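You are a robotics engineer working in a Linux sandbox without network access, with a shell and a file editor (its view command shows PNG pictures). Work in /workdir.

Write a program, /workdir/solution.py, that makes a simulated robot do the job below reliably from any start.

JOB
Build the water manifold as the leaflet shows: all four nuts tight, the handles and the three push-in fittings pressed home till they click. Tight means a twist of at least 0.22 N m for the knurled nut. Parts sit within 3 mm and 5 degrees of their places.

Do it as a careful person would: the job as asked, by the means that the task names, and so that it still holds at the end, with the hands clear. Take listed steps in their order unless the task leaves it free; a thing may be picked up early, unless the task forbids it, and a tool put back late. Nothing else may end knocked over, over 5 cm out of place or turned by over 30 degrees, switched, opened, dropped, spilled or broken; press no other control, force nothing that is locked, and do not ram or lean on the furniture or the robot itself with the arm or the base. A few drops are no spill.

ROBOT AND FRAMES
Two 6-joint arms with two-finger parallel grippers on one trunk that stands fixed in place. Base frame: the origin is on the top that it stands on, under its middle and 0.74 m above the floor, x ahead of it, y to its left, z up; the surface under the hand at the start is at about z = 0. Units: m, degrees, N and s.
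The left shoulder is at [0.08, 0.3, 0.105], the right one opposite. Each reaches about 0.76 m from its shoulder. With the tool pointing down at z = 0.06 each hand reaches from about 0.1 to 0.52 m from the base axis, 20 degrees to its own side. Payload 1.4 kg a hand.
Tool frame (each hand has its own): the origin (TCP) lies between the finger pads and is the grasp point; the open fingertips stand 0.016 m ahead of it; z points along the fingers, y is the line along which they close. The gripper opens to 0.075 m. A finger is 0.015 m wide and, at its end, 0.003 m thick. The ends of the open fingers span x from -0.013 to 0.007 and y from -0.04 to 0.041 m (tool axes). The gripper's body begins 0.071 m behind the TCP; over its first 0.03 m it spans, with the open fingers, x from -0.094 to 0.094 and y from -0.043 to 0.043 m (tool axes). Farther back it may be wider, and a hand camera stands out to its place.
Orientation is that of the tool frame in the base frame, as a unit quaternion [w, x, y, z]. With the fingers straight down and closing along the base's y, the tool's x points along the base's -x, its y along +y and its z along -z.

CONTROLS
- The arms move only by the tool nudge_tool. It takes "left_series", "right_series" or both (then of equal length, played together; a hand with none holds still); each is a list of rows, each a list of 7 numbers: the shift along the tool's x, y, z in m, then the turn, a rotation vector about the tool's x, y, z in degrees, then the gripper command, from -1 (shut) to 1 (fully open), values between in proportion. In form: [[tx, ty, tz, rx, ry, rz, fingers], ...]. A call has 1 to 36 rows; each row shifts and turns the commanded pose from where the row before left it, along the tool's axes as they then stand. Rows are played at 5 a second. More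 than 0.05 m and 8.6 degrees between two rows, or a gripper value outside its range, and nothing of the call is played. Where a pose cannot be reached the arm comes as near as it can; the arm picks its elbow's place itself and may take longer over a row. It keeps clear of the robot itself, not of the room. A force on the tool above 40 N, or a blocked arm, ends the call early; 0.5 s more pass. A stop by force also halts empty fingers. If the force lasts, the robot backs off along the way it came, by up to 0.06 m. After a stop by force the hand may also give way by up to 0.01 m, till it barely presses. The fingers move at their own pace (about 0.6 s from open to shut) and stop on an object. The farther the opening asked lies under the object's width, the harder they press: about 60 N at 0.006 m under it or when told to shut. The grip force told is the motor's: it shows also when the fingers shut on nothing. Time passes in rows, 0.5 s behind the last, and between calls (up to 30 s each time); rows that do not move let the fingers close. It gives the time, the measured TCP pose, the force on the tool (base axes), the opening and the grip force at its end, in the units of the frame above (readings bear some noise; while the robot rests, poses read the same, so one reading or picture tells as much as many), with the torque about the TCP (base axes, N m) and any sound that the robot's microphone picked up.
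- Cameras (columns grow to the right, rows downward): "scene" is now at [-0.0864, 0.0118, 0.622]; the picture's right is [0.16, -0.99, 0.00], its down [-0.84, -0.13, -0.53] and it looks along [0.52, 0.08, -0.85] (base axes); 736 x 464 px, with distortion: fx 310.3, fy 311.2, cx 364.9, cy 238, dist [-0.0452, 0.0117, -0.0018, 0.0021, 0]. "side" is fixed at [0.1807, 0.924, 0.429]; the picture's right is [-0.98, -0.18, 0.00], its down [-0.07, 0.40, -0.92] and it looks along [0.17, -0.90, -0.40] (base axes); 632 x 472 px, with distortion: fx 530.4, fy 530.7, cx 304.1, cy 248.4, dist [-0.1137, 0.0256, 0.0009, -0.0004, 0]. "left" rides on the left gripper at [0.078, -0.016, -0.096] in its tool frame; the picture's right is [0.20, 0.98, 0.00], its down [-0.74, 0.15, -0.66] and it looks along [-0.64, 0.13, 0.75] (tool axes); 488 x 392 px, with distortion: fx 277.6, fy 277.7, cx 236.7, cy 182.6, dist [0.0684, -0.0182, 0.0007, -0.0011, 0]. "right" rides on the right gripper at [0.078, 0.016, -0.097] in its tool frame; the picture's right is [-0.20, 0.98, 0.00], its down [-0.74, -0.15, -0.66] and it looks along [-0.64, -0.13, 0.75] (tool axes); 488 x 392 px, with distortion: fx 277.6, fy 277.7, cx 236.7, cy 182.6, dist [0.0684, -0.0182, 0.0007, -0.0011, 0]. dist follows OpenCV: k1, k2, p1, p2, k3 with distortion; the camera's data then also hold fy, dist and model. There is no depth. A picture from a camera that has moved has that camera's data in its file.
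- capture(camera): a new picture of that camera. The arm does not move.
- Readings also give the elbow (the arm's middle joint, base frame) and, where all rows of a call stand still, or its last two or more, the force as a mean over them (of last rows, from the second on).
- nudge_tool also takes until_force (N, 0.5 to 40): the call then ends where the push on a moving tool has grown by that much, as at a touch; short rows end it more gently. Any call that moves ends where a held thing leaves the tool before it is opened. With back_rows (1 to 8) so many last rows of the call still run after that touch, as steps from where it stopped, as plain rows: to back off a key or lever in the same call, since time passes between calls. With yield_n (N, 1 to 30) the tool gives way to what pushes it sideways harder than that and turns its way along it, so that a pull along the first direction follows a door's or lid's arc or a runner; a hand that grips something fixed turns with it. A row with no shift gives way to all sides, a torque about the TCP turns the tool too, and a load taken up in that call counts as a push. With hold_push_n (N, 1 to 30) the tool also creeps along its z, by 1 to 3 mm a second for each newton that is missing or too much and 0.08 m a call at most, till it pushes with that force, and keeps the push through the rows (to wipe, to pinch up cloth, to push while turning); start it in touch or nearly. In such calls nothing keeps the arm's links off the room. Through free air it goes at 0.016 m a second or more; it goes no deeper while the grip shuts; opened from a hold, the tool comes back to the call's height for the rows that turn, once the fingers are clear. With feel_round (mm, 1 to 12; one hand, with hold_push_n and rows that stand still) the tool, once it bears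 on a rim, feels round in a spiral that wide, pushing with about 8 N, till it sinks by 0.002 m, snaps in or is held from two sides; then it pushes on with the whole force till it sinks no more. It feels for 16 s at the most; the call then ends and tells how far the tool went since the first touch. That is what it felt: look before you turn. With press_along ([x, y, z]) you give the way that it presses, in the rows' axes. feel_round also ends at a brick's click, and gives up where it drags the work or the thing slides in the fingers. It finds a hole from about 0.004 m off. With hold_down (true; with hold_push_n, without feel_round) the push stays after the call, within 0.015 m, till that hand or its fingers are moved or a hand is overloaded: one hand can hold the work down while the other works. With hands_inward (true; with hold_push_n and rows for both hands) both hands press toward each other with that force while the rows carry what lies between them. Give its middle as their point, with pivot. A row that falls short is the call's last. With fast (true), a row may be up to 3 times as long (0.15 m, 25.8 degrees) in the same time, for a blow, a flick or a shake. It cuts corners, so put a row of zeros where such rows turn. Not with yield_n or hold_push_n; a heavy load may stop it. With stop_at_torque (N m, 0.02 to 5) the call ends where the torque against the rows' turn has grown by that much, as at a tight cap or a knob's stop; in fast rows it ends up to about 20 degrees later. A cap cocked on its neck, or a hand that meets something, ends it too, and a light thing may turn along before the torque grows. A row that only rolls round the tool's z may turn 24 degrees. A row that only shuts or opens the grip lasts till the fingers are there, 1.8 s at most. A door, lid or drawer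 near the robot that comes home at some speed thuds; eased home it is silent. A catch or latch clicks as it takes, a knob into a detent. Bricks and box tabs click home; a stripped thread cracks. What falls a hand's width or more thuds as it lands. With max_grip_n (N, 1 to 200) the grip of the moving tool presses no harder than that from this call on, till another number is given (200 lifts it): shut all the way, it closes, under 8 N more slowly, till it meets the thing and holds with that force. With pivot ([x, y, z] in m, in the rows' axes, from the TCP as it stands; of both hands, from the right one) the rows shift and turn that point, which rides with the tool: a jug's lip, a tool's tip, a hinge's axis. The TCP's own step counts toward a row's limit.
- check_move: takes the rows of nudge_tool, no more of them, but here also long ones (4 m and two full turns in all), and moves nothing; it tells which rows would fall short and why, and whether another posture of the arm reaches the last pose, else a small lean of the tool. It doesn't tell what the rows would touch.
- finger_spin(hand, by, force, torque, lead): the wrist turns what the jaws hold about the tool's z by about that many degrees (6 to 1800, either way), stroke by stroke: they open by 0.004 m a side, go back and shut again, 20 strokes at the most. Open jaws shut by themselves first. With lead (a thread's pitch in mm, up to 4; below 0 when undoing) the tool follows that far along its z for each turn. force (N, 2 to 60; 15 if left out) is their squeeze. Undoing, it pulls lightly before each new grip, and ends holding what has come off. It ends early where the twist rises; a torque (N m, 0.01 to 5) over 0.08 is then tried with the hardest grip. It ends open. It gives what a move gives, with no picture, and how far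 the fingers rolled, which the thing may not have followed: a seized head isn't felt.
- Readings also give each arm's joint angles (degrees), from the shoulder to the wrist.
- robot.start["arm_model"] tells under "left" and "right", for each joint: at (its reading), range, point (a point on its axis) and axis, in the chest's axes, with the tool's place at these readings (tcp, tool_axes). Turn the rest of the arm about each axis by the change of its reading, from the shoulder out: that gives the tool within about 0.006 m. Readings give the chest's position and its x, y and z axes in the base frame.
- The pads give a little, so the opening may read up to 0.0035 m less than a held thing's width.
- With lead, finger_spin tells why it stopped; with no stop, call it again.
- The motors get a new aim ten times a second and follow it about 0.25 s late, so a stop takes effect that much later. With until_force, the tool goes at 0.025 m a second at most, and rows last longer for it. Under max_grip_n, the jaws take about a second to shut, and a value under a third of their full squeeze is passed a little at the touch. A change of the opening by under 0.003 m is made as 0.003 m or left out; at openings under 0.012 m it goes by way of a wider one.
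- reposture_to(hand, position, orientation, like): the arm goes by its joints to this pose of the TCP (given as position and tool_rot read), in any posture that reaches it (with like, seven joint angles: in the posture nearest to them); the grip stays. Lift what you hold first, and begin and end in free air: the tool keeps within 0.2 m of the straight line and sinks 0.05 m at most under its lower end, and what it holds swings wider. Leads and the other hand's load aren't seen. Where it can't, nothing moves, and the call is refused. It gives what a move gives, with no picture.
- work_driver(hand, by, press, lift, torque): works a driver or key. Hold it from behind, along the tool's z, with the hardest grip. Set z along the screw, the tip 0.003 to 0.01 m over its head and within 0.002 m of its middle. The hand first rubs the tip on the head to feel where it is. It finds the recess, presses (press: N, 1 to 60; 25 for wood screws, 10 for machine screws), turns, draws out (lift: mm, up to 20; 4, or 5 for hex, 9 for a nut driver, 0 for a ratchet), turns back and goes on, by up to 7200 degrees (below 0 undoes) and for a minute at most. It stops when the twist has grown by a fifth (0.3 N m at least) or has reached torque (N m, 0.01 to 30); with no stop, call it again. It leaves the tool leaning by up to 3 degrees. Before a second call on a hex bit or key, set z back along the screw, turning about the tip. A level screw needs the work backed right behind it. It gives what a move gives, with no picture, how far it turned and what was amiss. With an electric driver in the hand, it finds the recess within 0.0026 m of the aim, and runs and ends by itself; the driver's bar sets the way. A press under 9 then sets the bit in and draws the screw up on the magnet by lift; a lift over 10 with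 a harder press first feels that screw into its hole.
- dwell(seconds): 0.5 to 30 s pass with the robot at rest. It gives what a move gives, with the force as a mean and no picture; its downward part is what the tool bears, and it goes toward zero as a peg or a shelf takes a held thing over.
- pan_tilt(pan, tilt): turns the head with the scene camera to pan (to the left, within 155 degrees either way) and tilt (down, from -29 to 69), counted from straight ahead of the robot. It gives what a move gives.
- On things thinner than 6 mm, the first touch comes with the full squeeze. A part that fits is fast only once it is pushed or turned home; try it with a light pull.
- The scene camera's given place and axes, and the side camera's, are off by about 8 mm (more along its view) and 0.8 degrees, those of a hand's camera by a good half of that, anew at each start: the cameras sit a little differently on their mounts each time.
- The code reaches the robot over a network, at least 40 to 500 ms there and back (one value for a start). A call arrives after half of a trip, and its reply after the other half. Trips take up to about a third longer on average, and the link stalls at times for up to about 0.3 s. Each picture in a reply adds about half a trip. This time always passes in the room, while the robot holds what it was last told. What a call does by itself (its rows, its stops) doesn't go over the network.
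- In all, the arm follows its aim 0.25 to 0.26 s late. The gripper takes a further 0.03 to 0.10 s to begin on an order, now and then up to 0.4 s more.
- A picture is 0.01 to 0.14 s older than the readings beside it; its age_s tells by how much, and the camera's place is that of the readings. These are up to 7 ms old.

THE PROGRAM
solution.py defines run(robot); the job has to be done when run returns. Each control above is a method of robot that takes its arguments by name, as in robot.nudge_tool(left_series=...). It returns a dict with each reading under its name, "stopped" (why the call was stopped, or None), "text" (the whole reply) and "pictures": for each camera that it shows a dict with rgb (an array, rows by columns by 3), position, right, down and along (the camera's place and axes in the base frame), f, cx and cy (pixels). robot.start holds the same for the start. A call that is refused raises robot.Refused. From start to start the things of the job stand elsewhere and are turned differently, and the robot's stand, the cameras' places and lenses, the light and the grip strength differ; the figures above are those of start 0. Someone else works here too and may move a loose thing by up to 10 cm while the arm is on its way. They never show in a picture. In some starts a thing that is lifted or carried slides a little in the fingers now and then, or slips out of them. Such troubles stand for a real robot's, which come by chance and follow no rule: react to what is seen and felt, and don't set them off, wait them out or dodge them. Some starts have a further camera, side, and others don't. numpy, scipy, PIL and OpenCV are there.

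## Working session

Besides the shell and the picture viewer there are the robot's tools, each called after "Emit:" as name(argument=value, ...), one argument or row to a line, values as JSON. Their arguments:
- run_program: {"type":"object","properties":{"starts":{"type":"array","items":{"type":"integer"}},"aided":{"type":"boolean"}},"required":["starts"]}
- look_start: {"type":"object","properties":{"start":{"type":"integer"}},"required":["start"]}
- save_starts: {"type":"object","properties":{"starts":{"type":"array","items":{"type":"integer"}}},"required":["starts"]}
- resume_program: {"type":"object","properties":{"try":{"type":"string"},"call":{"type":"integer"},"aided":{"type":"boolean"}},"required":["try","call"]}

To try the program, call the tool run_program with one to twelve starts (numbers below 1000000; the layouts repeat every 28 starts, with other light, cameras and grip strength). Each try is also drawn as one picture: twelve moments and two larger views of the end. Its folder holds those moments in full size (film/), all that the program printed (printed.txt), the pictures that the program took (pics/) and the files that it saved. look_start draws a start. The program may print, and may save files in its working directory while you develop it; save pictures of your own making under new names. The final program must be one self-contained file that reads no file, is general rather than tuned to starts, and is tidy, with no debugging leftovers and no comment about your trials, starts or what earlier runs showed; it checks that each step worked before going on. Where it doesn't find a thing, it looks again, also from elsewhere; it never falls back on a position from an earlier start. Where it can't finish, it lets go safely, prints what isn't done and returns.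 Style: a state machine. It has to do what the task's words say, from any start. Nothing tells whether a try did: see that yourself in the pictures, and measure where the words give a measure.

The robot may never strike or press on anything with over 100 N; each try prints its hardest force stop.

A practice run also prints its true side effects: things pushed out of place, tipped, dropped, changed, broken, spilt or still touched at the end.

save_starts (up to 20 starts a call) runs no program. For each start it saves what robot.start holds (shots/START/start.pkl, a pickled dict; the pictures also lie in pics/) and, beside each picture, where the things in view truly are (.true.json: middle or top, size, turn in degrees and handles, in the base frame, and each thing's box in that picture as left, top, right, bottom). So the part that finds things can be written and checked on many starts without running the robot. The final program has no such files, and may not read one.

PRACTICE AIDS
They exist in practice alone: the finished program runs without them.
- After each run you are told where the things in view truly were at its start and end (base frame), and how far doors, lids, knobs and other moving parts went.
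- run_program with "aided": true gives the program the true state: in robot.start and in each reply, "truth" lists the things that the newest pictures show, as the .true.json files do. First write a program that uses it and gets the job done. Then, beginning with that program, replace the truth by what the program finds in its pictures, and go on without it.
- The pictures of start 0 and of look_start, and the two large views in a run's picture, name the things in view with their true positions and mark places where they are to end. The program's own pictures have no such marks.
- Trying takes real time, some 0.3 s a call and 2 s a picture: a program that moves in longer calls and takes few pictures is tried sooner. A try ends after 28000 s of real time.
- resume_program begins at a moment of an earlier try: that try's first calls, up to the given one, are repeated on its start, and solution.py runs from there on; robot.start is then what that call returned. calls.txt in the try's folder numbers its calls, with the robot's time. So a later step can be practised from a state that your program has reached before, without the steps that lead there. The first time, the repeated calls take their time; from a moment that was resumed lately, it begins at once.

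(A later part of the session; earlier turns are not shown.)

View /workdir/runs/016_start30/film.png

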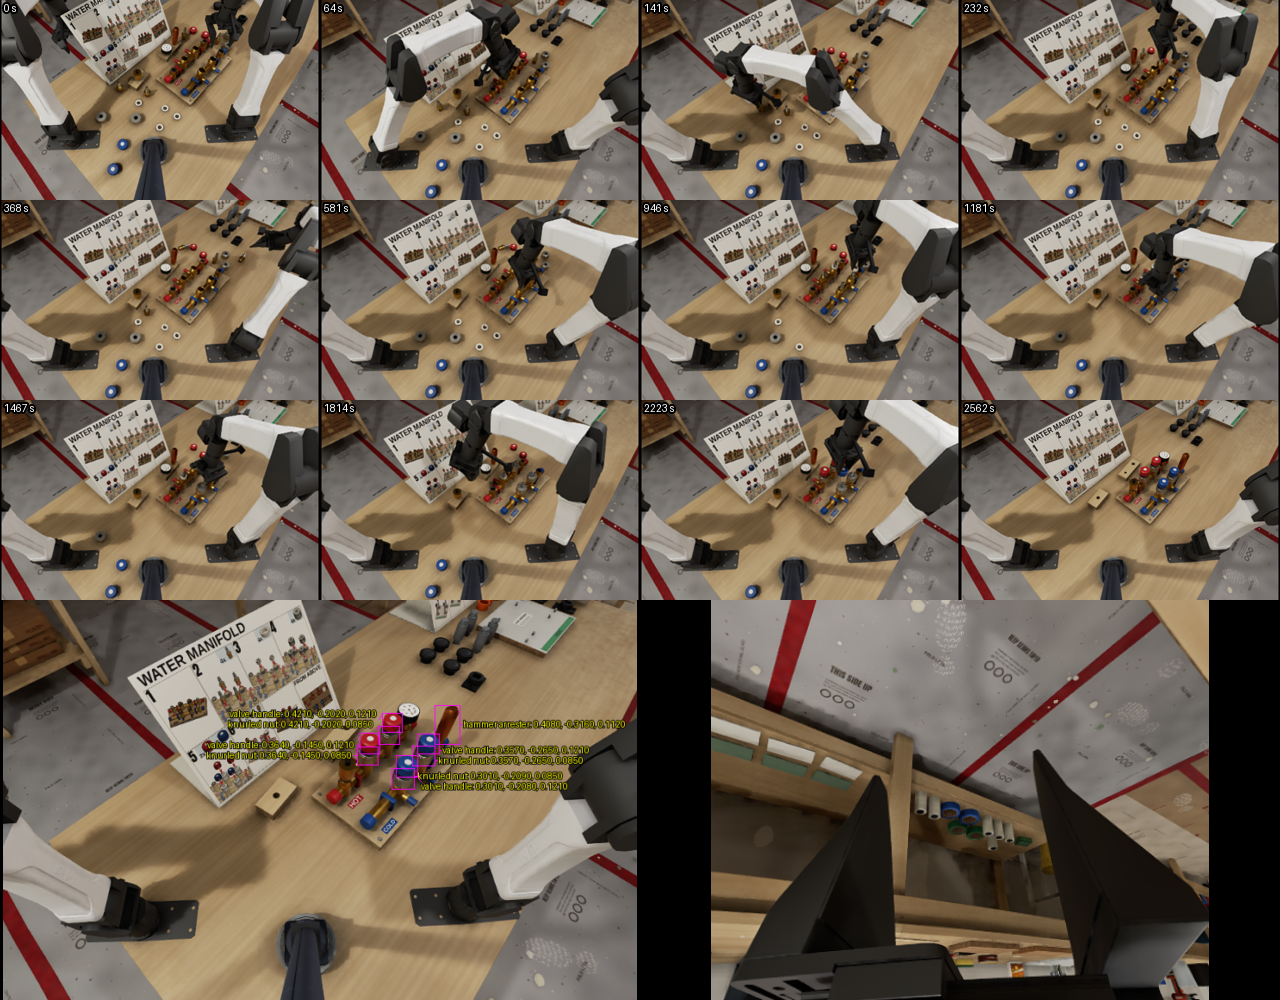

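```bash
cd /workdir; cat src/80_job.py
```

```text
# ---------------------------------------------------------------------------- the job

class Job:
    """The state machine. Each state does one step, checks it, and returns the next state."""
    PATIENCE = 7                    # troubles over one slot before the job is given up
    TIGHT = 0.22                    # N m
    PRESSES = (14, 22, 30, 36)      # N, tried in turn until a part clicks

    def __init__(self, robot):
        self.mishaps = (Trouble, robot.Refused, ArithmeticError, LookupError, TypeError, ValueError, cv2.error)
        self.cell = Cell(robot)
        self.planner = Planner(self.cell)
        self.arm = self.cell.arms[0]
        self.slot = self.cell.slots[0]
        self.errand = Errand()
        self.yaw = 0.0              # heading of the hand where it now works
        self.stroke = None          # swivels where the strokes on a nut begin and end
        self.running_twist = 0.0    # what the twist reads while a nut runs freely
        self.calibrated = []

    def run(self):
        state = self.survey
        while state:
            say('STATE', state.__name__, self.arm.name, self.slot, 't', max(arm.reply['t'] for arm in self.cell.arms))  #D
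            try:
                state = state()
            except self.mishaps as trouble:
                if not isinstance(trouble, Trouble): say(_tb.format_exc())  #D
                print("%s, %s: %s" % (self.slot, state.__name__, trouble))
                say('TROUBLE', trouble)  #D
                self.slot.troubles += 1
                state = self.recover
            if state and self.slot.troubles > self.PATIENCE:
                state = self.give_up

    # -- getting to know the place

    def survey(self):
        """Looks the bench over from the head, with the arms out of the way."""
        cell = self.cell
        for arm in cell.arms:
            cell.park(arm)
        located = False
        for pan, tilt in ((-3, 58), (-35, 52), (35, 56), (0, 40), (0, 69)):
            picture, camera = cell.overlook(pan, tilt)
            if cell.locate_board(picture, camera):
                view = Overview(picture, (-150, -650), (820, 650), 3.0)
                cell.review(picture, camera, cell.loose(), cell.FAR_SLACK)
                cell.discover(view, camera, cell.FAR_SLACK)
                cell.bench, located = cell.bench if located else view, True
                if cell.missing(self.slot.kind) <= 0:
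                    break
        if not located:
            raise Trouble("the manifold is not in sight")
        return self.calibrate

    def calibrate(self):
        """Learns each arm's errors from its camera's pictures of its own fingers and of the board."""
        cell = self.cell
        for arm in cell.arms:
            if arm in self.calibrated:
                continue
            self.arm, good = arm, 0
            views = ((280, 0, 0, 75), (250, -20, 25, 50), (240, 20, -30, 30), (230, 0, 0, 60), (260, -30, 0, 40))
            for distance, swivel, roll, jaws in views:
                tool = self.planner.viewpoint(arm, carry(cell.board(), [0, 0, 50]), distance, swivel * arm.side, roll)
                if tool is not None and good < 3:
                    arm.jaws = jaws
                    cell.go(arm, tool)
                    picture = arm.capture()
                    if cell.sight_fingers(arm, picture).accepted:
                        good += cell.sight_board(cell.hide_hand(arm, picture), arm.camera).accepted
            say(arm.name, *[cell.belief[arm.name, k] for k in ('offsets', 'sag', 'stand', 'mount')], cell.belief['board'])  #D
            if good < 2:
                raise Trouble("the %s hand's camera does not show its fingers and the board" % arm.name)
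            self.calibrated.append(arm)
        return self.choose

    def comb(self):
        """Seeks a missing part with the hands' cameras, from the likeliest place outward."""
        cell, kind = self.cell, self.slot.kind
        missing = cell.missing(kind)
        fellows = [cell.belief[part][:2] for part in cell.parts if part.kind is kind] or [cell.board()[:2, 3]]
        hint = np.r_[cell.last_seen.get(kind, fellows[-1]), 0]
        grid = hint + list(itertools.product(range(-560, 561, 140), range(-980, 981, 140), [0]))
        local = carry(inverse(cell.board()), grid)
        grid = grid[(local[:, 0] > -260) & (local[:, 0] < 380) & (np.abs(local[:, 1]) < 580)]
        spots = [(hint, [swivel]) for swivel in (0, 70, -70)]
        spots += [(point, (0, 50, -50)) for point in sorted(grid, key=lambda point: norm(point - hint))[1:]]
        for point, swivels in spots:
            arms = sorted(cell.arms, key=lambda arm: abs(norm(point - foot_of(arm.side)) - 380) - 80 * (arm is self.arm))
            for arm, swivel in itertools.product(arms, swivels):
                tool = self.planner.viewpoint(arm, point, 270, swivel)
                if tool is not None:
                    self.arm, arm.jaws = arm, WIDEST
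                    cell.go(arm, tool)
                    picture = cell.look(arm)
                    cell.sight_board(picture, arm.camera)
                    cell.discover_near(arm, picture, point, kind if kind in cell.dropped | {CARTRIDGE} else None)
                    break
            if cell.missing(kind) < missing:
                return self.choose
        self.slot.troubles += 2
        raise Trouble("a %s is nowhere in sight" % kind.name)

    def choose(self):
        if self.arm.load:
            return self.carry
        waiting = [slot for slot in self.cell.slots if not slot.done]
        if not waiting:
            return self.finish
        waiting = [slot for slot in waiting if slot.kind is waiting[0].kind]
        self.slot = max(waiting, key=lambda slot: slot.part is not None)
        if not any(slot.troubles for slot in waiting):
            for arm in self.cell.arms:
                arm.shyness = 0.0
        if self.slot.part:
            return self.revisit
        if not self.cell.loose(self.slot.kind):
            return self.comb
        self.errand = self.planner.errand(waiting)
        self.arm, self.slot = self.errand.arm, self.errand.slot
        self.slot.troubles += 0.25
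        say('errand', self.errand.cost, self.arm.name, self.errand.pitch, self.cell.place(self.errand.part), self.slot, self.errand.stopover)  #D
        return self.approach

    # -- taking a part

    def grasp_pose(self, share):
        """The tool round the errand's part, or a share of the way up to where it is clear of it."""
        part = self.errand.part
        tool = self.cell.frame(part) @ pose(axes=rz(self.yaw)) @ inverse(self.errand.grip.hold(self.errand.pitch))
        return part.kind.over(tool, share)

    def part_shows(self):
        """Checks the errand's part in the hand's picture, and seeks it nearby if it is not there."""
        cell, arm, part = self.cell, self.arm, self.errand.part
        picture, place = cell.look(arm), cell.place(part)
        if cell.sight_close(arm, picture, part):
            return True
        cell.forget(part)
        cell.mirages.append((part.kind, place))
        cell.discover_near(arm, picture, place, part.kind if part.kind in cell.dropped else None)
        return False

    def approach(self):
        cell, arm, part, grip = self.cell, self.arm, self.errand.part, self.errand.grip
        _, self.yaw = self.planner.on_bench(arm, part, grip.hold(self.errand.pitch), cell.frame(part), grip.width)
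        arm.jaws = grip.width + (10 if part.fallen else 16)
        cell.go(arm, self.grasp_pose(1))
        if self.part_shows():
            return self.grasp
        return self.survey if cell.missing(part.kind) > 0 else self.choose

    def grasp(self):
        cell, arm, part = self.cell, self.arm, self.errand.part
        arm.settle(self.grasp_pose(1), 0.7)
        arm.glide(self.grasp_pose(0.2), 6)
        if not self.part_shows():
            raise Trouble("the part is gone from under the hand")
        for vigour in (0.3, 0.4, 0.5):
            arm.settle(self.grasp_pose(0), vigour)
            error = unscrew(inverse(arm.tool()) @ self.grasp_pose(0))
            say('  grasp err', error)  #D
            if (np.abs(error[:3]) < [1.2, 2.0, 2.0]).all():
                break
        hold = inverse(arm.tool()) @ cell.frame(part) @ pose(axes=rz(self.yaw))
        hold[1, 3] = 0
        arm.set_jaws(0, max_grip_n=200)
        width = self.errand.grip.width
        arm.take(part, np.clip(arm.opening + 1, width, 2 * part.kind.radius) if part.fallen else width, hold)
        st(arm, 'gripped')  #D
        arm.check_load()
        arm.glide(part.kind.over(arm.tool(), 1), 5)
        arm.check_load()
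        return self.carry

    # -- putting it in its place

    def carry(self):
        cell, arm = self.cell, self.arm
        if self.errand.stopover is not None:
            return self.set_down
        _, self.yaw = self.planner.on_board(arm, self.slot, arm.hold())
        if self.yaw is None:
            return self.set_down
        cell.go(arm, self.slot_pose(self.slot.kind.entry + 14))
        arm.check_load()
        return self.align

    def slot_pose(self, height):
        """The tool when its load stands upright over the slot, with its lower end at this height."""
        return pose(self.cell.above(self.slot, height), rz(self.yaw)) @ inverse(self.arm.hold())

    def align(self):
        arm, entry = self.arm, self.slot.kind.entry
        for attempt in range(7):
            height = entry + (5 if attempt else 10)
            arm.settle(self.slot_pose(height), 0.6 if attempt else 1.0)
            arm.check_load()
            self.cell.look_at_board(arm, by_feel=self.slot.troubles > 1)
            error = (arm.tool() @ arm.hold())[:2, 3] - self.cell.above(self.slot, 0)[:2]
            say('  align', error, 'hold', unscrew(arm.hold() @ inverse(self.slot.kind.hold(self.errand.pitch)))); tru(self.cell, arm)  #D
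            if attempt and norm(error) < 0.45 + 0.2 * attempt:
                return self.insert
        raise Trouble("the hand does not come to rest over the place")

    def insert(self):
        """Lowers the part into its guide and on to its seat, with a shake where it sticks."""
        arm, kind = self.arm, self.slot.kind
        for height in (kind.entry - 8, kind.home - 3):
            arm.glide(self.slot_pose(height), 2)
            st(arm, 'down %.0f' % height)  #D
            for vigour in (0.5, 1.0):
                if arm.load_height() > max(height, kind.home) + 3.5:
                    arm.settle(self.slot_pose(height), vigour, free=False)
                    st(arm, 'shaken')  #D
            if arm.load_height() > max(height, kind.home) + 4.5:
                arm.stir(self.slot_pose(height - 3), 4.0)
                arm.settle(self.slot_pose(height), 0.5, free=False)
                st(arm, 'stirred')  #D
            arm.check_load()
            if arm.load_height() > max(height, kind.home) + 4.5:
                raise Trouble("the part does not go down")
        return self.press if kind.clicks else self.release

    def press(self):
        arm, joints = self.arm, self.arm.joints
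        for force in self.PRESSES:
            arm.bear(joints, force)
            st(arm, 'pressed %d' % force); tru(self.cell, arm)  #D
            if "snap" in arm.sounds:
                break
        arm.bear(joints, 0)
        st(arm, 'eased')  #D
        if "snap" not in arm.sounds:
            raise Trouble("the part does not click")
        return self.release

    def leave_in_slot(self):
        arm, slot = self.arm, self.slot
        slot.part, slot.clicked, arm.load = arm.load, "snap" in arm.sounds, None
        slot.part.home, slot.part.fallen = pose([slot.x, slot.y, slot.kind.home]), False

    def release(self):
        arm, slot = self.arm, self.slot
        arm.relax()
        self.leave_in_slot()
        arm.set_jaws(slot.kind.width + 12)
        arm.withdraw(slot.kind.clearance)
        arm.set_jaws(WIDEST)
        return self.inspect

    def revisit(self):
        """Takes a hand back to where it can see the slot."""
        point = self.cell.above(self.slot, self.slot.kind.home + 20)
        for arm in sorted(self.cell.arms, key=lambda arm: norm(foot_of(arm.side) - point)):
            for distance in (190, 220, 250):
                tool = self.planner.viewpoint(arm, point, distance)
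                if tool is not None:
                    self.arm, arm.jaws = arm, WIDEST
                    self.cell.go(arm, tool)
                    return self.inspect
        raise Trouble("no hand can get a view of the place")

    def inspect(self):
        cell, slot, part = self.cell, self.slot, self.slot.part
        offset = cell.sight_fitted(cell.look_at_board(self.arm), part)
        tru(cell, at=cell.place(slot.part))  #D
        if offset is None:
            slot.part = None
            cell.forget(part)
            return self.comb
        if offset[2] > 4.5 or (slot.kind.clicks and not slot.clicked):
            slot.part = None
            cell.put(part, shifted(cell.frame(part), offset[:3]), 1)
            raise Trouble("the part is not home")
        if slot.kind is NUT:
            return self.reach_nut
        slot.done = True
        return self.choose

    def set_down(self):
        """Leaves the load on a free place of the bench."""
        cell, arm, part = self.cell, self.arm, self.arm.load
        cell.sight_load(arm, arm.capture())
        frame = self.planner.leaving_pose(arm, arm.tool()[:3, 3] if self.errand.stopover is None else self.errand.stopover)
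        cell.go(arm, part.kind.over(frame @ inverse(arm.hold()), 1))
        arm.check_load()
        cell.sight_load(arm, arm.capture())
        tool = frame @ inverse(arm.hold())
        arm.settle(shifted(tool, 12 * UP), 0.7)
        arm.glide(shifted(tool, -7 * UP), 2)
        arm.check_load()
        st(arm, 'set down'); tru(cell, arm)  #D
        arm.relax()
        cell.put(part, pose(np.r_[(arm.tool() @ arm.hold())[:2, 3], frame[2, 3]], frame[:3, :3]), 5)
        arm.load = None
        arm.set_jaws(arm.load_width + 16)
        arm.glide(part.kind.over(tool, 1), 5)
        self.part_shows()
        return self.choose

    # -- screwing a nut tight

    def nut_pose(self, swivel, rise=0.0):
        return self.planner.round_nut(self.arm, self.slot, self.errand.pitch, swivel, rise)

    def swivel_to(self, swivel, rise=0.0, **options):
        """Turns the hand about the nut's axis."""
        arm = self.arm
        now = turn_vector(arm.aim[:3, :3] @ arm.aim_for(self.nut_pose(0))[:3, :3].T)[2]
        swivels = np.linspace(now, swivel, int(abs(swivel - now) / 7.5) + 2)
        aims = [arm.aim_for(self.nut_pose(one, rise)) for one in swivels[1:]]
        return arm.follow(arm.line_to(aims[0], 6.0) + aims[1:], **options)

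    def reach_nut(self):
        cell = self.cell
        arm, pitch, *self.stroke = self.planner.strokes(self.slot)
        say('strokes', arm.name, pitch, *self.stroke)  #D
        self.arm, self.errand = arm, Errand(0, arm, pitch, self.slot.part, self.slot)
        arm.jaws = WIDEST
        cell.go(arm, arm.tool(arm.raised(arm.posture(self.nut_pose(0)), 40)))
        cell.look_at_board(arm)
        arm.jaws = NUT.width + 18
        arm.settle(arm.tool(arm.raised(arm.posture(self.nut_pose(0)), 32)), 0.6)
        arm.glide(self.nut_pose(0), 5)
        cell.look_at_board(arm)
        return self.screw_down

    def screw_down(self):
        """Turns the nut stroke by stroke until it is seen to be down and the twist rises.
        The grip is so light that the fingers slip long before the thread could suffer."""
        arm, part, (begin, end) = self.arm, self.slot.part, self.stroke
        idle = 0
        while idle < 900:
            self.swivel_to(begin)
            arm.set_jaws(0, max_grip_n=22)
            stopped = self.swivel_to(end, -3, expect_stop=True, stop_at_torque=0.3)["stopped"]
            st(arm, 'stroke'); tru(self.cell, arm, only='nut')  #D
            self.running_twist = self.running_twist if stopped else arm.twist()
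            arm.set_jaws(NUT.width + 18)
            idle += begin - end
            if stopped or idle >= 650:
                self.swivel_to(0)
                offset = self.cell.sight_fitted(self.cell.look_at_board(arm), part)
                if offset is None:
                    raise Trouble("the nut does not show")
                part.home[2, 3] += offset[2]
                if stopped and part.home[2, 3] < NUT_TIGHT_Z + 2.5:
                    return self.tighten
                idle = 0 if offset[2] < -1.2 else idle
        return self.restart_thread

    def restart_thread(self):
        """A nut that does not go down is turned back until its thread can take anew."""
        begin, end = self.stroke
        for _ in range(2):
            self.swivel_to(end)
            self.arm.set_jaws(0, max_grip_n=45)
            self.swivel_to(begin, -3)
            self.arm.set_jaws(NUT.width + 18)
        self.swivel_to(0)
        raise Trouble("the nut does not go down")

    def tighten(self):
        """Turns on in small steps with a firmer grip until the twist is measured to be well past tight."""
        arm, (begin, end) = self.arm, self.stroke
        swivels = np.arange(min(begin, 30), end, -2.5)[:28]
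        self.swivel_to(swivels[0])
        arm.settle(self.nut_pose(swivels[0]), 0.4)
        arm.set_jaws(0, max_grip_n=38)
        proofs = 0
        for swivel in swivels[1:]:
            arm.follow([arm.aim_for(self.nut_pose(swivel))] * 3)
            st(arm, 'more %.0f' % swivel); tru(self.cell, arm, only='nut')  #D
            proofs += arm.twist() > 1.5 * self.TIGHT + np.clip(self.running_twist, 0.1, 0.25)
            if proofs == 2:
                self.slot.done = True
                break
        arm.relax()
        arm.set_jaws(NUT.width + 18)
        self.swivel_to(0)
        arm.withdraw(45)
        if not self.slot.done:
            raise Trouble("the nut does not take the twist")
        return self.choose

    # -- troubles, and the end

    def recover(self):
        """Gets the hand into free air, and goes to find out anew how things stand."""
        cell, arm, state = self.cell, self.arm, self.survey
        arm.relax()
        arm.follow([arm.aim] * 5, expect_stop=True)
        if arm.load and arm.holds() and "snap" not in arm.sounds and arm.withdraw(45) and arm.holds():
            return state
        if arm.load:
            arm.relax()
            frame = arm.tool() @ arm.hold()
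            if norm((frame[:3, 3] - cell.above(self.slot, 0))[:2]) < 15:
                self.leave_in_slot()
                state = self.revisit
            else:
                cell.put(arm.load, frame, 0)
                cell.forget(arm.load)
                cell.dropped.add(arm.load.kind)
                arm.load, state = None, self.comb
        arm.set_jaws(max(arm.jaws, arm.opening + 12))
        arm.withdraw(45)
        return state

    def give_up(self):
        for step in (self.recover, self.set_down, self.finish):
            try:
                if step != self.set_down or self.arm.load:
                    step()
            except self.mishaps as trouble:
                print("while letting go: %s" % trouble)
        print("Not done: " + ", ".join(str(slot) for slot in self.cell.slots if not slot.done))

    def finish(self):
        for arm in self.cell.arms:
            self.cell.park(arm)


def run(robot):
    Job(robot).run()
```

```bash
cd /workdir; cat src/70_cell.py
```

```text
# ---------------------------------------------------------------------------- the work place

@dataclass(eq=False)
class Part:
    kind: Kind
    home: np.ndarray = None     # its pose on the board, once it is there
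    fallen: bool = False


@dataclass(eq=False)
class Slot:
    """A place on the board that takes one part."""
    kind: Kind
    x: float
    y: float
    part: Part = None
    clicked: bool = False
    done: bool = False
    troubles: float = 0.0

    def __str__(self):
        return "%s (%s pipe, %s)" % (self.kind.name, "hot" if self.x > 0 else "cold", "left" if self.y > 0 else "right")


def build_order():
    seats = [(x, y) for x in (ROW, -ROW) for y in (SEAT, -SEAT)]
    slots = [Slot(kind, x, y) for kind in (CARTRIDGE, RING, NUT) for x, y in seats]
    slots += [Slot(RED if x > 0 else BLUE, x, y) for x, y in seats]
    return slots + [Slot(kind, *COLLETS[kind.name][:2]) for kind in (VENT, GAUGE, ARRESTER)]


class Cell:
    """The bench with all that is on it, and the ways of the arms across it."""
    BOARD_SLACK = (0.15, 0.15, 0.3, 0.12, 0.12, 0.08)
    PART_SLACK = (0.15, 0.15, 0.8, 1.0, 1.0, 1.0)
    FAR_SLACK = (1.5, 1.5, 3.0, 0.2, 0.2, 0.2)

    def __init__(self, robot):
        self.robot, self.belief = robot, Belief()
        self.arms = [Arm(robot, self.belief, name) for name in SIDES]
        self.belief.put("scene", [8, 8, 14, 0.7, 0.7, 0.7])
        self.slots = build_order()
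        self.parts, self.holders, self.leaflet = [], {}, []
        self.last_seen = {}     # for a kind, where one of it went missing
        self.dropped = set()    # the kinds of which one may be lying about
        self.mirages = []       # kinds and places where a close look showed no such part
        self.bench = None       # the latest overview from the head

    # -- where things are

    def board(self):
        return on_bench(self.belief["board"])

    def frame(self, part):
        if part.home is not None:
            return self.board() @ part.home
        return tumbled(self.belief[part])

    def place(self, part):
        return self.frame(part)[:3, 3]

    def put(self, part, frame, spread):
        """Notes that a part is loose, at about this pose."""
        axis = frame[:3, 2]
        part.home, part.fallen = None, bool(axis[2] < 0.75)
        if part not in self.parts:
            self.parts.append(part)
        if part.fallen:
            self.dropped.add(part.kind)
            self.belief.put(part, [spread, spread, 2, 6, 3], [*frame[:3, 3], bearing(axis), angle_between(axis, UP)])
        else:
            raised = frame[2, 3] > 12 or bool(part.kind.rest)
            self.belief.put(part, [spread, spread, 2 * raised, 0, 0], [*frame[:2, 3], frame[2, 3] * raised, 0, 0])

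    def above(self, slot, height):
        return carry(self.board(), [slot.x, slot.y, height])

    def stack(self, slot):
        return [other.part for other in self.slots if (other.x, other.y) == (slot.x, slot.y)]

    def standing(self):
        return [part for part in self.parts if all(part is not arm.load for arm in self.arms)]

    def loose(self, kind=None):
        return [part for part in self.standing() if part.home is None and kind in (None, part.kind)]

    def missing(self, kind):
        return sum(slot.kind is kind for slot in self.slots) - sum(part.kind is kind for part in self.parts)

    def scenery(self, without=()):
        solids = self.leaflet + (placed(BOARD, self.board()) if "board" in self.belief.blocks else [])
        for part in self.standing():
            if part not in without:
                solids += placed(part.kind.solids, self.frame(part))
        return [solid.unsought() for solid in solids if solid.planes is not None]

    def obstacles(self, without=()):
        holders = [solid for place in self.holders.values() for solid in placed(HOLDER, pose([*place[:2], 0]))]
        return self.scenery(without) + holders

    # -- seeing

    def sight_part(self, picture, camera, part, slack=PART_SLACK, least=0.45):
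        others = placed(self.scenery([part]), inverse(self.frame(part)))
        fit = self.belief.sight(picture, part.kind.solids + others, lambda: inverse(camera()) @ self.frame(part),
                                slack, least)
        debug_sight(self, part.kind.name)  #D
        picture.camera = camera()
        if part.kind.rest and fit.accepted and not part.fallen and self.place(part)[2] < DECK:
            self.holders[part.kind] = self.place(part)
        return fit

    def sight_close(self, arm, picture, part):
        """Whether a loose part shows to a hand: just where it is expected, or else nearby."""
        if self.sight_part(picture, arm.camera, part, least=0.64).accepted:
            return True
        self.belief.loosen(part, [5, 5, 0, 5 * part.fallen, 0])
        arm.doubt()
        return self.sight_part(picture, arm.camera, part, least=0.5).accepted

    def sight_board(self, picture, camera, slack=BOARD_SLACK):
        fitted = [solid.unsought() for part in self.standing() if part.home is not None
                  for solid in placed(part.kind.solids, part.home)]
        fit = self.belief.sight(picture, BOARD + fitted, lambda: inverse(camera()) @ self.board(), slack, 0.48, 60)
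        debug_sight(self, "board")  #D
        picture.camera = camera()
        return fit

    def sight_fingers(self, arm, picture):
        fit = self.belief.sight(picture, finger_edges(arm.side, arm.opening), lambda: inverse(arm.mount()),
                                (0.3, 0.3, 0.3, 0.1, 0.1, 0.1), 0.62)
        debug_sight(self, "fingers")  #D
        return fit

    def sight_load(self, arm, picture):
        """Finds how the load sits in the fingers, also if it has slid."""
        solids = arm.load.kind.solids + placed(hand_solids(arm.opening), inverse(arm.hold()))
        slide, slid, share = np.array([3.0, 0.4, 3.0, 1.0, 7.0, 0.1]), np.zeros(6), 0.45
        for along, about in itertools.product((0, -7, -14, 7), (0, -14, 14)):
            start = arm.hold() @ pose(along * UP) @ inverse(arm.hold())
            start = pose(axes=ry(about)) @ start
            fit = fit_outline(picture, solids, lambda v: inverse(arm.mount()) @ screw(v) @ start @ arm.hold(),
                              np.diag(slide ** 2), reach=24, spacing=2.0)
            say('  wide', along, about, fit.share, unscrew(screw(fit.values) @ start))  #D
            if fit.share > share + 0.06 * bool(along or about):
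                slid, share = unscrew(screw(fit.values) @ start), fit.share
            if share > 0.6:
                break
        if norm(slid[::2] / slide[::2]) > 0.7:
            arm.expect_hold(screw(slid) @ arm.hold(), slide)
            solids = arm.load.kind.solids + placed(hand_solids(arm.opening), inverse(arm.hold()))
        self.belief.loosen((arm.name, "hold"), [0.4, 0.1, 0.3, 0.3, 0.8, 0])
        fit = self.belief.sight(picture, solids, lambda: inverse(arm.mount()) @ arm.hold(),
                                (0.1, 0.1, 0.5, 0.4, 0.4, 0.4), 0.4, 20)
        debug_sight(self, "load")  #D
        return fit

    def sight_fitted(self, picture, part):
        """How a part on the board stands off its home: a shift and a turn, or None if it does not show."""
        view, frame = inverse(picture.camera), self.frame(part)
        solids = part.kind.solids + placed(self.scenery([part]), inverse(frame))
        rises = np.arange(0, part.kind.entry - part.home[2, 3] + 6, 8)
        fits = [fit_outline(picture, solids, lambda v: view @ nudged(frame, v + [0, 0, rise, 0, 0, 0]),
                            np.diag([0.5, 0.5, 4, 1.5, 1.5, 0.1]) ** 2, reach=18, spacing=2.0) for rise in rises]
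        fit, rise = max(zip(fits, rises), key=lambda one: one[0].share - 0.1 * bool(one[1]))
        fit.values[2] += rise
        say('  fitted', part.kind.name, fit.share, fit.values, frame[2, 3] + fit.values[2])  #D
        return fit.values if fit.share > 0.42 + 0.1 * bool(rise) else None

    def hide_hand(self, arm, picture):
        picture.camera = arm.mount()
        picture.hide(hand_solids(arm.opening) + (placed(arm.load.kind.solids, arm.hold()) if arm.load else []))
        picture.camera = arm.camera()
        return picture

    def look(self, arm):
        return self.hide_hand(arm, arm.capture())

    def look_at_board(self, arm, by_feel=False):
        """A picture from the hand, which is then known relative to the board and to its load.
        By feel, a load that does not show well is taken to sit as it was gripped."""
        picture = arm.capture()
        if arm.load and not self.sight_load(arm, picture).accepted and not by_feel:
            raise Trouble("the %s does not show in the fingers" % arm.load.kind.name)
        self.hide_hand(arm, picture)
        for drift in ([0.3, 0.3, 0.1], [4, 4, 1.4]):
            self.belief.loosen("board", drift)
            if self.sight_board(picture, arm.camera).accepted:
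                return picture
            arm.doubt()
        raise Trouble("the board is not where it was")

    def overlook(self, pan, tilt):
        """A picture from the head, and a function that gives its camera's true pose."""
        self.robot.pan_tilt(pan=float(pan), tilt=float(tilt))
        picture = Picture(self.robot.capture(camera="scene")["pictures"]["scene"])

        def camera():
            return picture.given @ screw(self.belief["scene"])

        picture.camera = camera()
        return picture, camera

    def locate_board(self, picture, camera):
        """Finds the board and the leaflet in a picture from the head. Tells whether both are known."""
        if "board" not in self.belief.blocks or not self.sight_board(picture, camera, self.FAR_SLACK).accepted:
            found = find_board(picture)
            if found is None:
                return False
            self.belief.put("board", [15, 15, 2], found)
            self.sight_board(picture, camera, self.FAR_SLACK)
        found = find_leaflet(picture, self.belief["board"])
        if found is not None:
            self.leaflet = placed(LEAFLET, on_bench(found))
        return bool(self.leaflet)

    def review(self, picture, camera, parts, slack):
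        """Checks loose parts against a picture and forgets those that are gone. Gives those that show."""
        seen = []
        for part in parts:
            fit = self.sight_part(picture, camera, part, slack)
            if fit.accepted:
                seen.append(part)
            elif fit.outline.visible > 0.55:
                self.forget(part)
        return seen

    def forget(self, part):
        say('  forget', part.kind.name, self.place(part))  #D
        self.last_seen[part.kind] = self.place(part)[:2]
        self.parts.remove(part)

    def hide_known(self, picture):
        picture.hide(placed(BOARD[1:], self.board()), 2)
        for part in self.standing():
            picture.hide(placed(part.kind.solids, self.frame(part)), 1)

    def no_places(self, kind):
        """Solids in which no part of the kind can be, among them places that have twice been found empty."""
        places = [place for other, place in self.mirages if other is kind]
        twice = [a for a, b in itertools.combinations(places, 2) if norm(a - b) < 15]
        return self.scenery() + MAST + [rod(8, -10, 40).at(pose(place)) for place in twice]

    def admit(self, kind, frame, picture, camera, slack):
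        part = Part(kind)
        self.put(part, frame, 12)
        self.sight_part(picture, camera, part, slack, 0.3)
        say('  found', kind.name, self.belief[part])  #D

    def discover(self, view, camera, slack):
        """Adds the missing parts that an overview shows standing on the bench."""
        picture = view.picture
        self.hide_known(picture)
        picture.hide(placed(BOARD[:1], self.board()), 1)
        for kind in KINDS:
            if self.missing(kind) > 0:
                hidden = picture.hidden.copy()
                places = view.find(kind, self.no_places(kind), self.missing(kind), 0.45)
                hidden, picture.hidden = picture.hidden, hidden
                for place in places:
                    self.admit(kind, pose([*place, kind.rest]), picture, camera, slack)
                picture.hidden = hidden

    def discover_near(self, arm, picture, place, stray=None):
        """Adds the missing parts that a hand's picture shows; one of the stray kind may also have fallen."""
        view = Overview(picture, place[:2] - 170, place[:2] + 170, 2.0)
        hidden = picture.hidden.copy()
        self.discover(view, arm.camera, self.PART_SLACK)
        if stray and self.missing(stray) > 0:
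            picture.hidden = hidden
            self.hide_known(picture)
            frame = view.find_stray(stray, self.no_places(stray))
            if frame is not None:
                self.admit(stray, frame, picture, arm.camera, self.PART_SLACK)

    # -- going

    def detours(self, arm, joints):
        """The posture, and higher and more folded ones near it."""
        ways = ((40, 0), (80, 0), (60, 50), (120, 30), (100, 110), (170, 70), (150, 190), (110, -110))
        return [joints] + [raised for way in ways if (raised := arm.raised(joints, *way)) is not None]

    def travel(self, arm, goal, margin=22.0):
        """Takes the arm to a posture by the shortest detour that keeps clear of everything."""
        obstacles = self.obstacles() + [block([-900, -900, 0], [900, 900, 30])]
        opening = max(arm.opening, arm.jaws)
        ends = [(chain(arm.side, end)[-1][:3, 3], arm.room(end, obstacles, opening, arm.load))
                for end in (arm.joints, goal)]

        def lack(start, end):
            worst = 0.0
            for joints in np.linspace(start, end, int(2 + np.abs(end - start).max() / 2.5)):
                at = chain(arm.side, joints)[-1][:3, 3]
                needed = min(margin, *(room - 2 + 0.12 * max(norm(at - place) - 40, 0) for place, room in ends))
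                worst = max(worst, needed - arm.room(joints, obstacles, opening, arm.load))
            return worst

        def length(route):
            return (np.abs(np.diff([arm.joints, *route], axis=0)) * [1, 1, 1, 0.5, 0.3, 0.1]).sum()

        outs = [(out, lack(arm.joints, out)) for out in self.detours(arm, arm.joints)]
        backs = [(back, lack(back, goal)) for back in self.detours(arm, goal)]
        routes = [([out, back, goal], max(first, last)) for out, first in outs for back, last in backs]
        best, least = None, 12.0
        for route, short in sorted(routes, key=lambda one: length(one[0])):
            short = max(short, lack(*route[:2])) if short < least else short
            if short < least:
                best, least = route, short
        if best is None:
            raise Trouble("no clear way for the %s arm" % arm.name)
        if least > 0: say('  travel lack', least, [e[1] for e in ends])  #D
        arm.swing(best)

    def park(self, arm):
        if np.abs(arm.joints - PARKED).max() > 3:
            self.travel(arm, PARKED)

    def go(self, arm, target):
        """Takes a hand to a pose in free air, with the other arm out of the way."""
        for other in self.arms:
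            if other is not arm:
                self.park(other)
        self.travel(arm, arm.posture(target))
```

```bash
cd /workdir; cat src/60_arm.py src/50_belief.py
```

```text
# ---------------------------------------------------------------------------- moving an arm

class Trouble(Exception):
    """A step did not go as planned."""


class Arm:
    """One arm. Its readings are off, so poses are true ones, found through the belief."""
    PLAY = np.array([0.8, 0.8, 0.6, 0.17, 0.17, 0.2])
    SHAKE = np.array([0.75, 1.05, -1.05, 1.5, 1.5, 1.5])
    STIFFNESS = np.array([80, 80, 80, 10, 10, 10])      # N m for each radian

    def __init__(self, robot, belief, name):
        self.robot, self.belief, self.name, self.side = robot, belief, name, SIDES[name]
        belief.put((name, "offsets"), [0.8, 0.8, 0.7, 2.4, 2.4, 2.6])
        belief.put((name, "sag"), [0, 0.03, 0.05, 0.15, 0.8, 0], [0, 0.04, 0.05, 0.4, 1.2, 0])
        belief.put((name, "stand"), [2.5, 2.5, 2.5, 0.25, 0.4, 0.1])
        belief.put((name, "mount"), [4, 4, 4, 0.35, 0.35, 0.35])
        belief.put((name, "play"), self.PLAY)
        self.zeroing = levers(self.side, ZEROED)
        self.base = placed(BASE, pose(foot_of(self.side) * [1, 1, 0]))
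        self.neighbours = MAST + placed(BASE + [rod(58, 80, 420)], pose(foot_of(-self.side) * [1, 1, 0]))
        self.shyness = 0.0          # a wider berth from the robot itself, after the controller has asked for one
        self.reply = robot.start
        self.aim = self.reading()
        self.joints = joints_for(self.side, self.aim)
        self.jaws = WIDEST
        self.nominal_mount = None
        self.load, self.load_width, self.nominal_hold = None, None, None
        self.sounds = ""            # what was heard since the load was taken

    # -- what is known

    def reading(self):
        w, x, y, z = self.reply[self.name + "_tool_rot"]
        return pose(1000 * np.array(self.reply[self.name + "_position"]), Rotation.from_quat([x, y, z, w]).as_matrix())

    @property
    def opening(self):
        return 1000 * self.reply[self.name + "_opening"]

    def lag(self):
        return norm(difference(self.reading(), self.aim)[:3])

    def twist(self):
        """The torque about the vertical that stands against a clockwise turn, in N m."""
        return self.reply[self.name + "_torque"][2]

    def tool(self, joints=None):
        """Where the tool truly is when the joints read so."""
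        joints, belief = self.joints if joints is None else joints, self.belief
        sag = belief[self.name, "sag"] * weight_torques(self.side, chain(self.side, joints))
        foot = pose(foot_of(self.side))
        stand = nudged(foot, belief[self.name, "stand"]) @ inverse(foot)
        offsets = belief[self.name, "offsets"]
        tool = shifted(chain(self.side, joints + offsets + sag)[-1], -self.zeroing @ offsets)
        return nudged(stand @ tool, belief[self.name, "play"])

    def doubt(self):
        """Allows for the hand being farther from its reckoned pose than usual."""
        self.belief.loosen((self.name, "play"), [1.5, 1.5, 3.0, 0.5, 0.5, 0.5])

    def mount(self):
        return nudged(self.nominal_mount, self.belief[self.name, "mount"])

    def camera(self):
        return self.tool() @ self.mount()

    def hold(self):
        """The pose of the load in the tool's frame."""
        return screw(self.belief[self.name, "hold"]) @ self.nominal_hold

    def take(self, part, width, hold):
        self.load, self.load_width, self.sounds = part, width, ""
        self.expect_hold(hold, [1, 1, 0.8, 1.5, 1.5, 0.1])

    def expect_hold(self, hold, spread):
        self.nominal_hold = hold
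        self.belief.put((self.name, "hold"), spread)

    def holds(self):
        return -4.5 < self.opening - self.load_width < 3.0

    def check_load(self):
        if not self.holds():
            raise Trouble("the fingers, %.0f mm apart, do not hold the %s" % (self.opening, self.load.kind.name))

    def load_height(self):
        return (self.tool() @ self.hold())[2, 3]

    def hand_balls(self, opening):
        return (HAND_BALLS + opening * HAND_SPREAD) * [1, self.side, 1, 1]

    def own_room(self, joints, opening):
        """How far the hand stays from the robot itself, while the other arm is parked."""
        frames = chain(self.side, joints)
        hand = carry_balls(frames[-1], self.hand_balls(opening))
        return min(ball_gap(np.r_[hand, limb_balls(frames)], self.neighbours), ball_gap(hand, self.base),
                   line_gap(hand, frames[1][:3, 3], frames[2][:3, 3]) - 48,
                   line_gap(hand, *carry(frames[1], [[0, -31, 0], [0, 31, 0]])) - 26) - self.shyness

    def room(self, joints, obstacles, opening, load=None):
        """How far the arm, the hand and a part held in it stay from the obstacles, the bench and the robot."""
        tool = self.tool(joints)
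        hand = carry_balls(tool, self.hand_balls(opening))
        balls = np.r_[hand, limb_balls(chain(self.side, joints))]
        if load:
            balls = np.r_[balls, carry_balls(tool @ self.hold(), load.kind.balls())]
        behind_tips = hand[HAND_BALLS[:, 2] < -30]
        return min(ball_gap(balls, obstacles), self.own_room(joints, opening),
                   (behind_tips[:, 2] - behind_tips[:, 3]).min() - 6)

    def can_take(self, joints, margin):
        """Whether the joints keep a margin from their limits, both as they read and as they truly stand."""
        truly = joints + self.belief[self.name, "offsets"] * [1, 1, 0, 1, 1, 1]
        return within_limits(joints, margin) and within_limits(truly, margin)

    def solve(self, target, margin=1.5, rounds=3):
        """The readings at which the tool is truly at the target, or None out of reach."""
        joints = joints_for(self.side, target)
        for _ in range(rounds):
            joints = joints_for(self.side, target @ inverse(self.tool(joints)) @ chain(self.side, joints)[-1])
        return joints if self.can_take(joints, margin) else None

    def posture(self, target):
        joints = self.solve(target, 0.3)
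        if joints is None:
            raise Trouble("a pose is out of reach")
        return joints

    def raised(self, joints, lift, pull=0.0):
        """A posture so much higher and nearer, with the fingers pitched up as far as that needs, or None."""
        outward = rz(self.side * joints[0])
        for pitch in range(0, 41, 4):
            change = np.r_[outward @ [-pull, 0, lift], -pitch * outward[:, 1]]
            found = joints_for(self.side, nudged(chain(self.side, joints)[-1], change))
            if self.can_take(found, 1.0):
                return found
        return None

    def heading(self, place):
        return bearing(place[:2] - foot_of(self.side)[:2])

    # -- orders

    def note(self, reply):
        """Takes in the readings of a reply. The aim is known to lie within the joints' friction of them."""
        self.reply, before = reply, self.joints
        self.sounds += "".join(line for line in reply["text"].splitlines() if line.startswith("heard"))
        self.joints = joints_for(self.side, self.reading())
        self.belief.fade((self.name, "play"), self.PLAY, 0.93 * np.exp(-np.abs(self.joints - before).max() / 60))
        if "measured one" in (reply["stopped"] or "") or "out of reach" in reply["text"]:
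            self.aim = self.reading()

    def follow(self, aims, expect_stop=False, **options):
        """Plays aims that are given as the readings would be."""
        for first in range(0, len(aims), 36):
            stretch = [self.aim, *aims[first:first + 36]]
            steps = [unscrew(inverse(before) @ after) for before, after in itertools.pairwise(stretch)]
            jaws = np.clip(2 * self.jaws / WIDEST - 1, -1, 1)
            rows = [np.r_[step[:3] / 1000, step[3:], jaws].tolist() for step in steps]
            reply = self.robot.nudge_tool(**{self.name + "_series": rows}, **options)
            self.aim = stretch[-1]
            self.note(reply)
            if "would meet" in reply["text"] and not expect_stop:
                self.shyness += np.clip(self.own_room(self.joints, self.opening) + 3, 3, 12)
            short = "out of reach" in reply["text"] and norm(difference(self.reading(), aims[-1])) > 5
            if short or reply["stopped"]:
                if expect_stop:
                    break
                raise Trouble(reply["stopped"] or "the %s arm fell short of its aim" % self.name)
        return self.reply

    def anchor(self, friction=0.6):
        """In free air the aim lies within the joints' friction of the readings: this keeps it from drifting."""
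        if norm(difference(self.reading(), self.aim)[:3]) > 5 + 8 * friction: say('  lag', friction, difference(self.reading(), self.aim))  #D
        if self.lag() > 11 + 15 * friction and np.abs(self.joints - PARKED).max() > 15:
            raise Trouble("something holds the %s hand up" % self.name)
        aimed = joints_for(self.side, self.aim)
        self.aim = chain(self.side, np.clip(aimed, self.joints - friction, self.joints + friction))[-1]

    def swing(self, route):
        """Goes through postures, straight in the joints, with a gentle start and end."""
        aims, start = [], joints_for(self.side, self.aim)
        for end in route:
            way = np.abs(end - start)
            count = int(2 + max(way[:3].sum() / 3.0, way[3:].sum() / 4.0, (way[0] + way[4:].sum() + abs(sum((end - start)[1:4]))) / 5.0))
            for share in (1 - np.cos(np.linspace(0, np.pi, count + 1)[1:])) / 2:
                aims.append(chain(self.side, start + share * (end - start))[-1])
            start = end
        self.follow(aims)
        self.anchor()

    def aim_for(self, target):
        return self.aim_at(self.posture(target))

    def aim_at(self, joints):
        return chain(self.side, np.clip(joints, LOW + 0.3, HIGH - 0.3))[-1]

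    def line_to(self, aim, step):
        way = difference(aim, self.aim)
        count = int(1 + max(norm(way[:3]) / step, norm(way[3:]) / 5))
        line = [nudged(self.aim, way * (row + 1) / count) for row in range(count)]
        return [self.aim_at(joints_for(self.side, aim)) for aim in line]

    def glide(self, target, step=12.0, **options):
        """Goes to a true pose in a straight line."""
        return self.follow(self.line_to(self.aim_for(target), step), **options)

    def settle(self, target, vigour=1.0, free=True):
        """Goes to a true pose with a fading shake, which frees the joints from their friction."""
        aim = self.aim_for(target)
        joints = joints_for(self.side, aim)
        shakes = [self.aim_at(joints + self.SHAKE * vigour * (1 - row / 8) * (-1) ** row) for row in range(8)]
        self.follow(self.line_to(aim, 12.0) + shakes + [aim] * 2)
        if free:
            self.anchor(0.05)

    def stir(self, target, width):
        """Circles round a true pose, so that a load that stands on a rim finds its way in."""
        aim = self.aim_for(target)
        circles = [shifted(aim, rz(40 * row)[:, 0] * width * np.sin(np.pi * row / 32) ** 0.5) for row in range(32)]
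        self.follow(self.line_to(aim, 6.0) + circles + [aim])

    def bear(self, joints, force):
        """Bears down with a force (N) on what holds the arm at these joints. Each joint is aimed beyond its
        place by its share of the load, which keeps the tool from tilting."""
        torques = force * np.degrees(levers(self.side, joints)[2]) / 1000
        aim = self.aim_at(joints - np.degrees(torques / self.STIFFNESS))
        self.follow(self.line_to(aim, 4.0), expect_stop=True)

    def relax(self):
        """Brings the aim to where the tool is, so that it presses on nothing."""
        for _ in range(3):
            if norm(difference(self.reading(), self.aim)) > 3:
                self.follow(self.line_to(self.aim_at(self.joints), 6.0), expect_stop=True)

    def withdraw(self, height):
        """Lifts the hand, and tells whether it came free."""
        joints = self.raised(self.joints, height + 4)
        aim = self.aim_at(self.joints if joints is None else joints)
        reply = self.follow(self.line_to(aim, 5.0), expect_stop=True)
        return "out of reach" in reply["text"] or norm(difference(self.reading(), aim)[:3]) < 22

    def set_jaws(self, opening, **options):
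        self.jaws = opening
        return self.follow([self.aim] * 3, **options)

    def capture(self):
        picture = Picture(self.robot.capture(camera=self.name)["pictures"][self.name])
        if self.nominal_mount is None:
            self.nominal_mount = inverse(self.reading()) @ picture.given
        return picture


# ---------------------------------------------------------------------------- estimation

class Belief:
    """A Kalman filter over named blocks: the errors of arms and cameras, and the places of things."""

    def __init__(self):
        self.mean, self.covariance = np.zeros(0), np.zeros((0, 0))
        self.blocks, self.used = {}, set()

    def __getitem__(self, name):
        self.used.add(name)
        return self.mean[self.blocks[name]]

    def put(self, name, spread, mean=0.0):
        if name not in self.blocks:
            self.blocks[name] = len(self.mean) + np.arange(len(spread))
            self.mean, self.covariance = np.pad(self.mean, (0, len(spread))), np.pad(self.covariance, (0, len(spread)))
        self.fade(name, spread, 0.0)
        self.mean[self.blocks[name]] = mean

    def fade(self, name, spread, kept):
        """Keeps only a share of what is known about a block that wanders round zero."""
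        block = self.blocks[name]
        self.mean[block] *= kept
        self.covariance[block] *= kept
        self.covariance[:, block] *= kept
        self.loosen(name, np.sqrt(1 - kept * kept) * np.asarray(spread))

    def loosen(self, name, spread):
        block = self.blocks[name]
        self.covariance[block, block] += np.square(spread)

    def slopes(self, pose_of):
        """A pose that follows from the belief, and how each of the belief's numbers nudges it."""
        self.used = set()
        frame, slopes = pose_of(), np.zeros((6, len(self.mean)))
        for index in np.concatenate([self.blocks[name] for name in self.used]):
            self.mean[index] += 0.01
            slopes[:, index] = difference(pose_of(), frame) / 0.01
            self.mean[index] -= 0.01
        return frame, slopes

    def sight(self, picture, solids, view_of, slack, least, reach=40):
        """Seeks the solids where they are expected, and learns from it if enough of their outline shows.

        The slack is the error that a single sighting keeps, however sharp the picture.
        """
        view, slopes = self.slopes(view_of)
        cross = self.covariance @ slopes.T
        prior = slopes @ cross + np.diag(np.square(slack))
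        distance = norm(view[:3, 3])
        spread = picture.focal[0] * np.sqrt(np.linalg.eigvalsh(prior[:3, :3])[-1]) / distance
        fits = [fit_outline(picture, solids, lambda v: nudged(view, v), prior, int(np.clip(3 * spread, 6, reach)),
                            start, spacing=2.0) for start in first_guesses(prior, distance)]
        fit = max(fits, key=lambda one: one.share)
        fit.accepted = fit.share > least and fit.count > (10 if fit.outline.visible > 0.1 else 40)
        self.trace = (picture, solids, nudged(view, fit.values), fit, float(fit.values @ np.linalg.solve(prior, fit.values)))  #D
        if fit.accepted:
            gain = cross @ np.linalg.inv(prior)
            self.mean += gain @ fit.values
            self.covariance += gain @ (fit.covariance - prior) @ gain.T
            self.covariance = (self.covariance + self.covariance.T) / 2
        return fit
```

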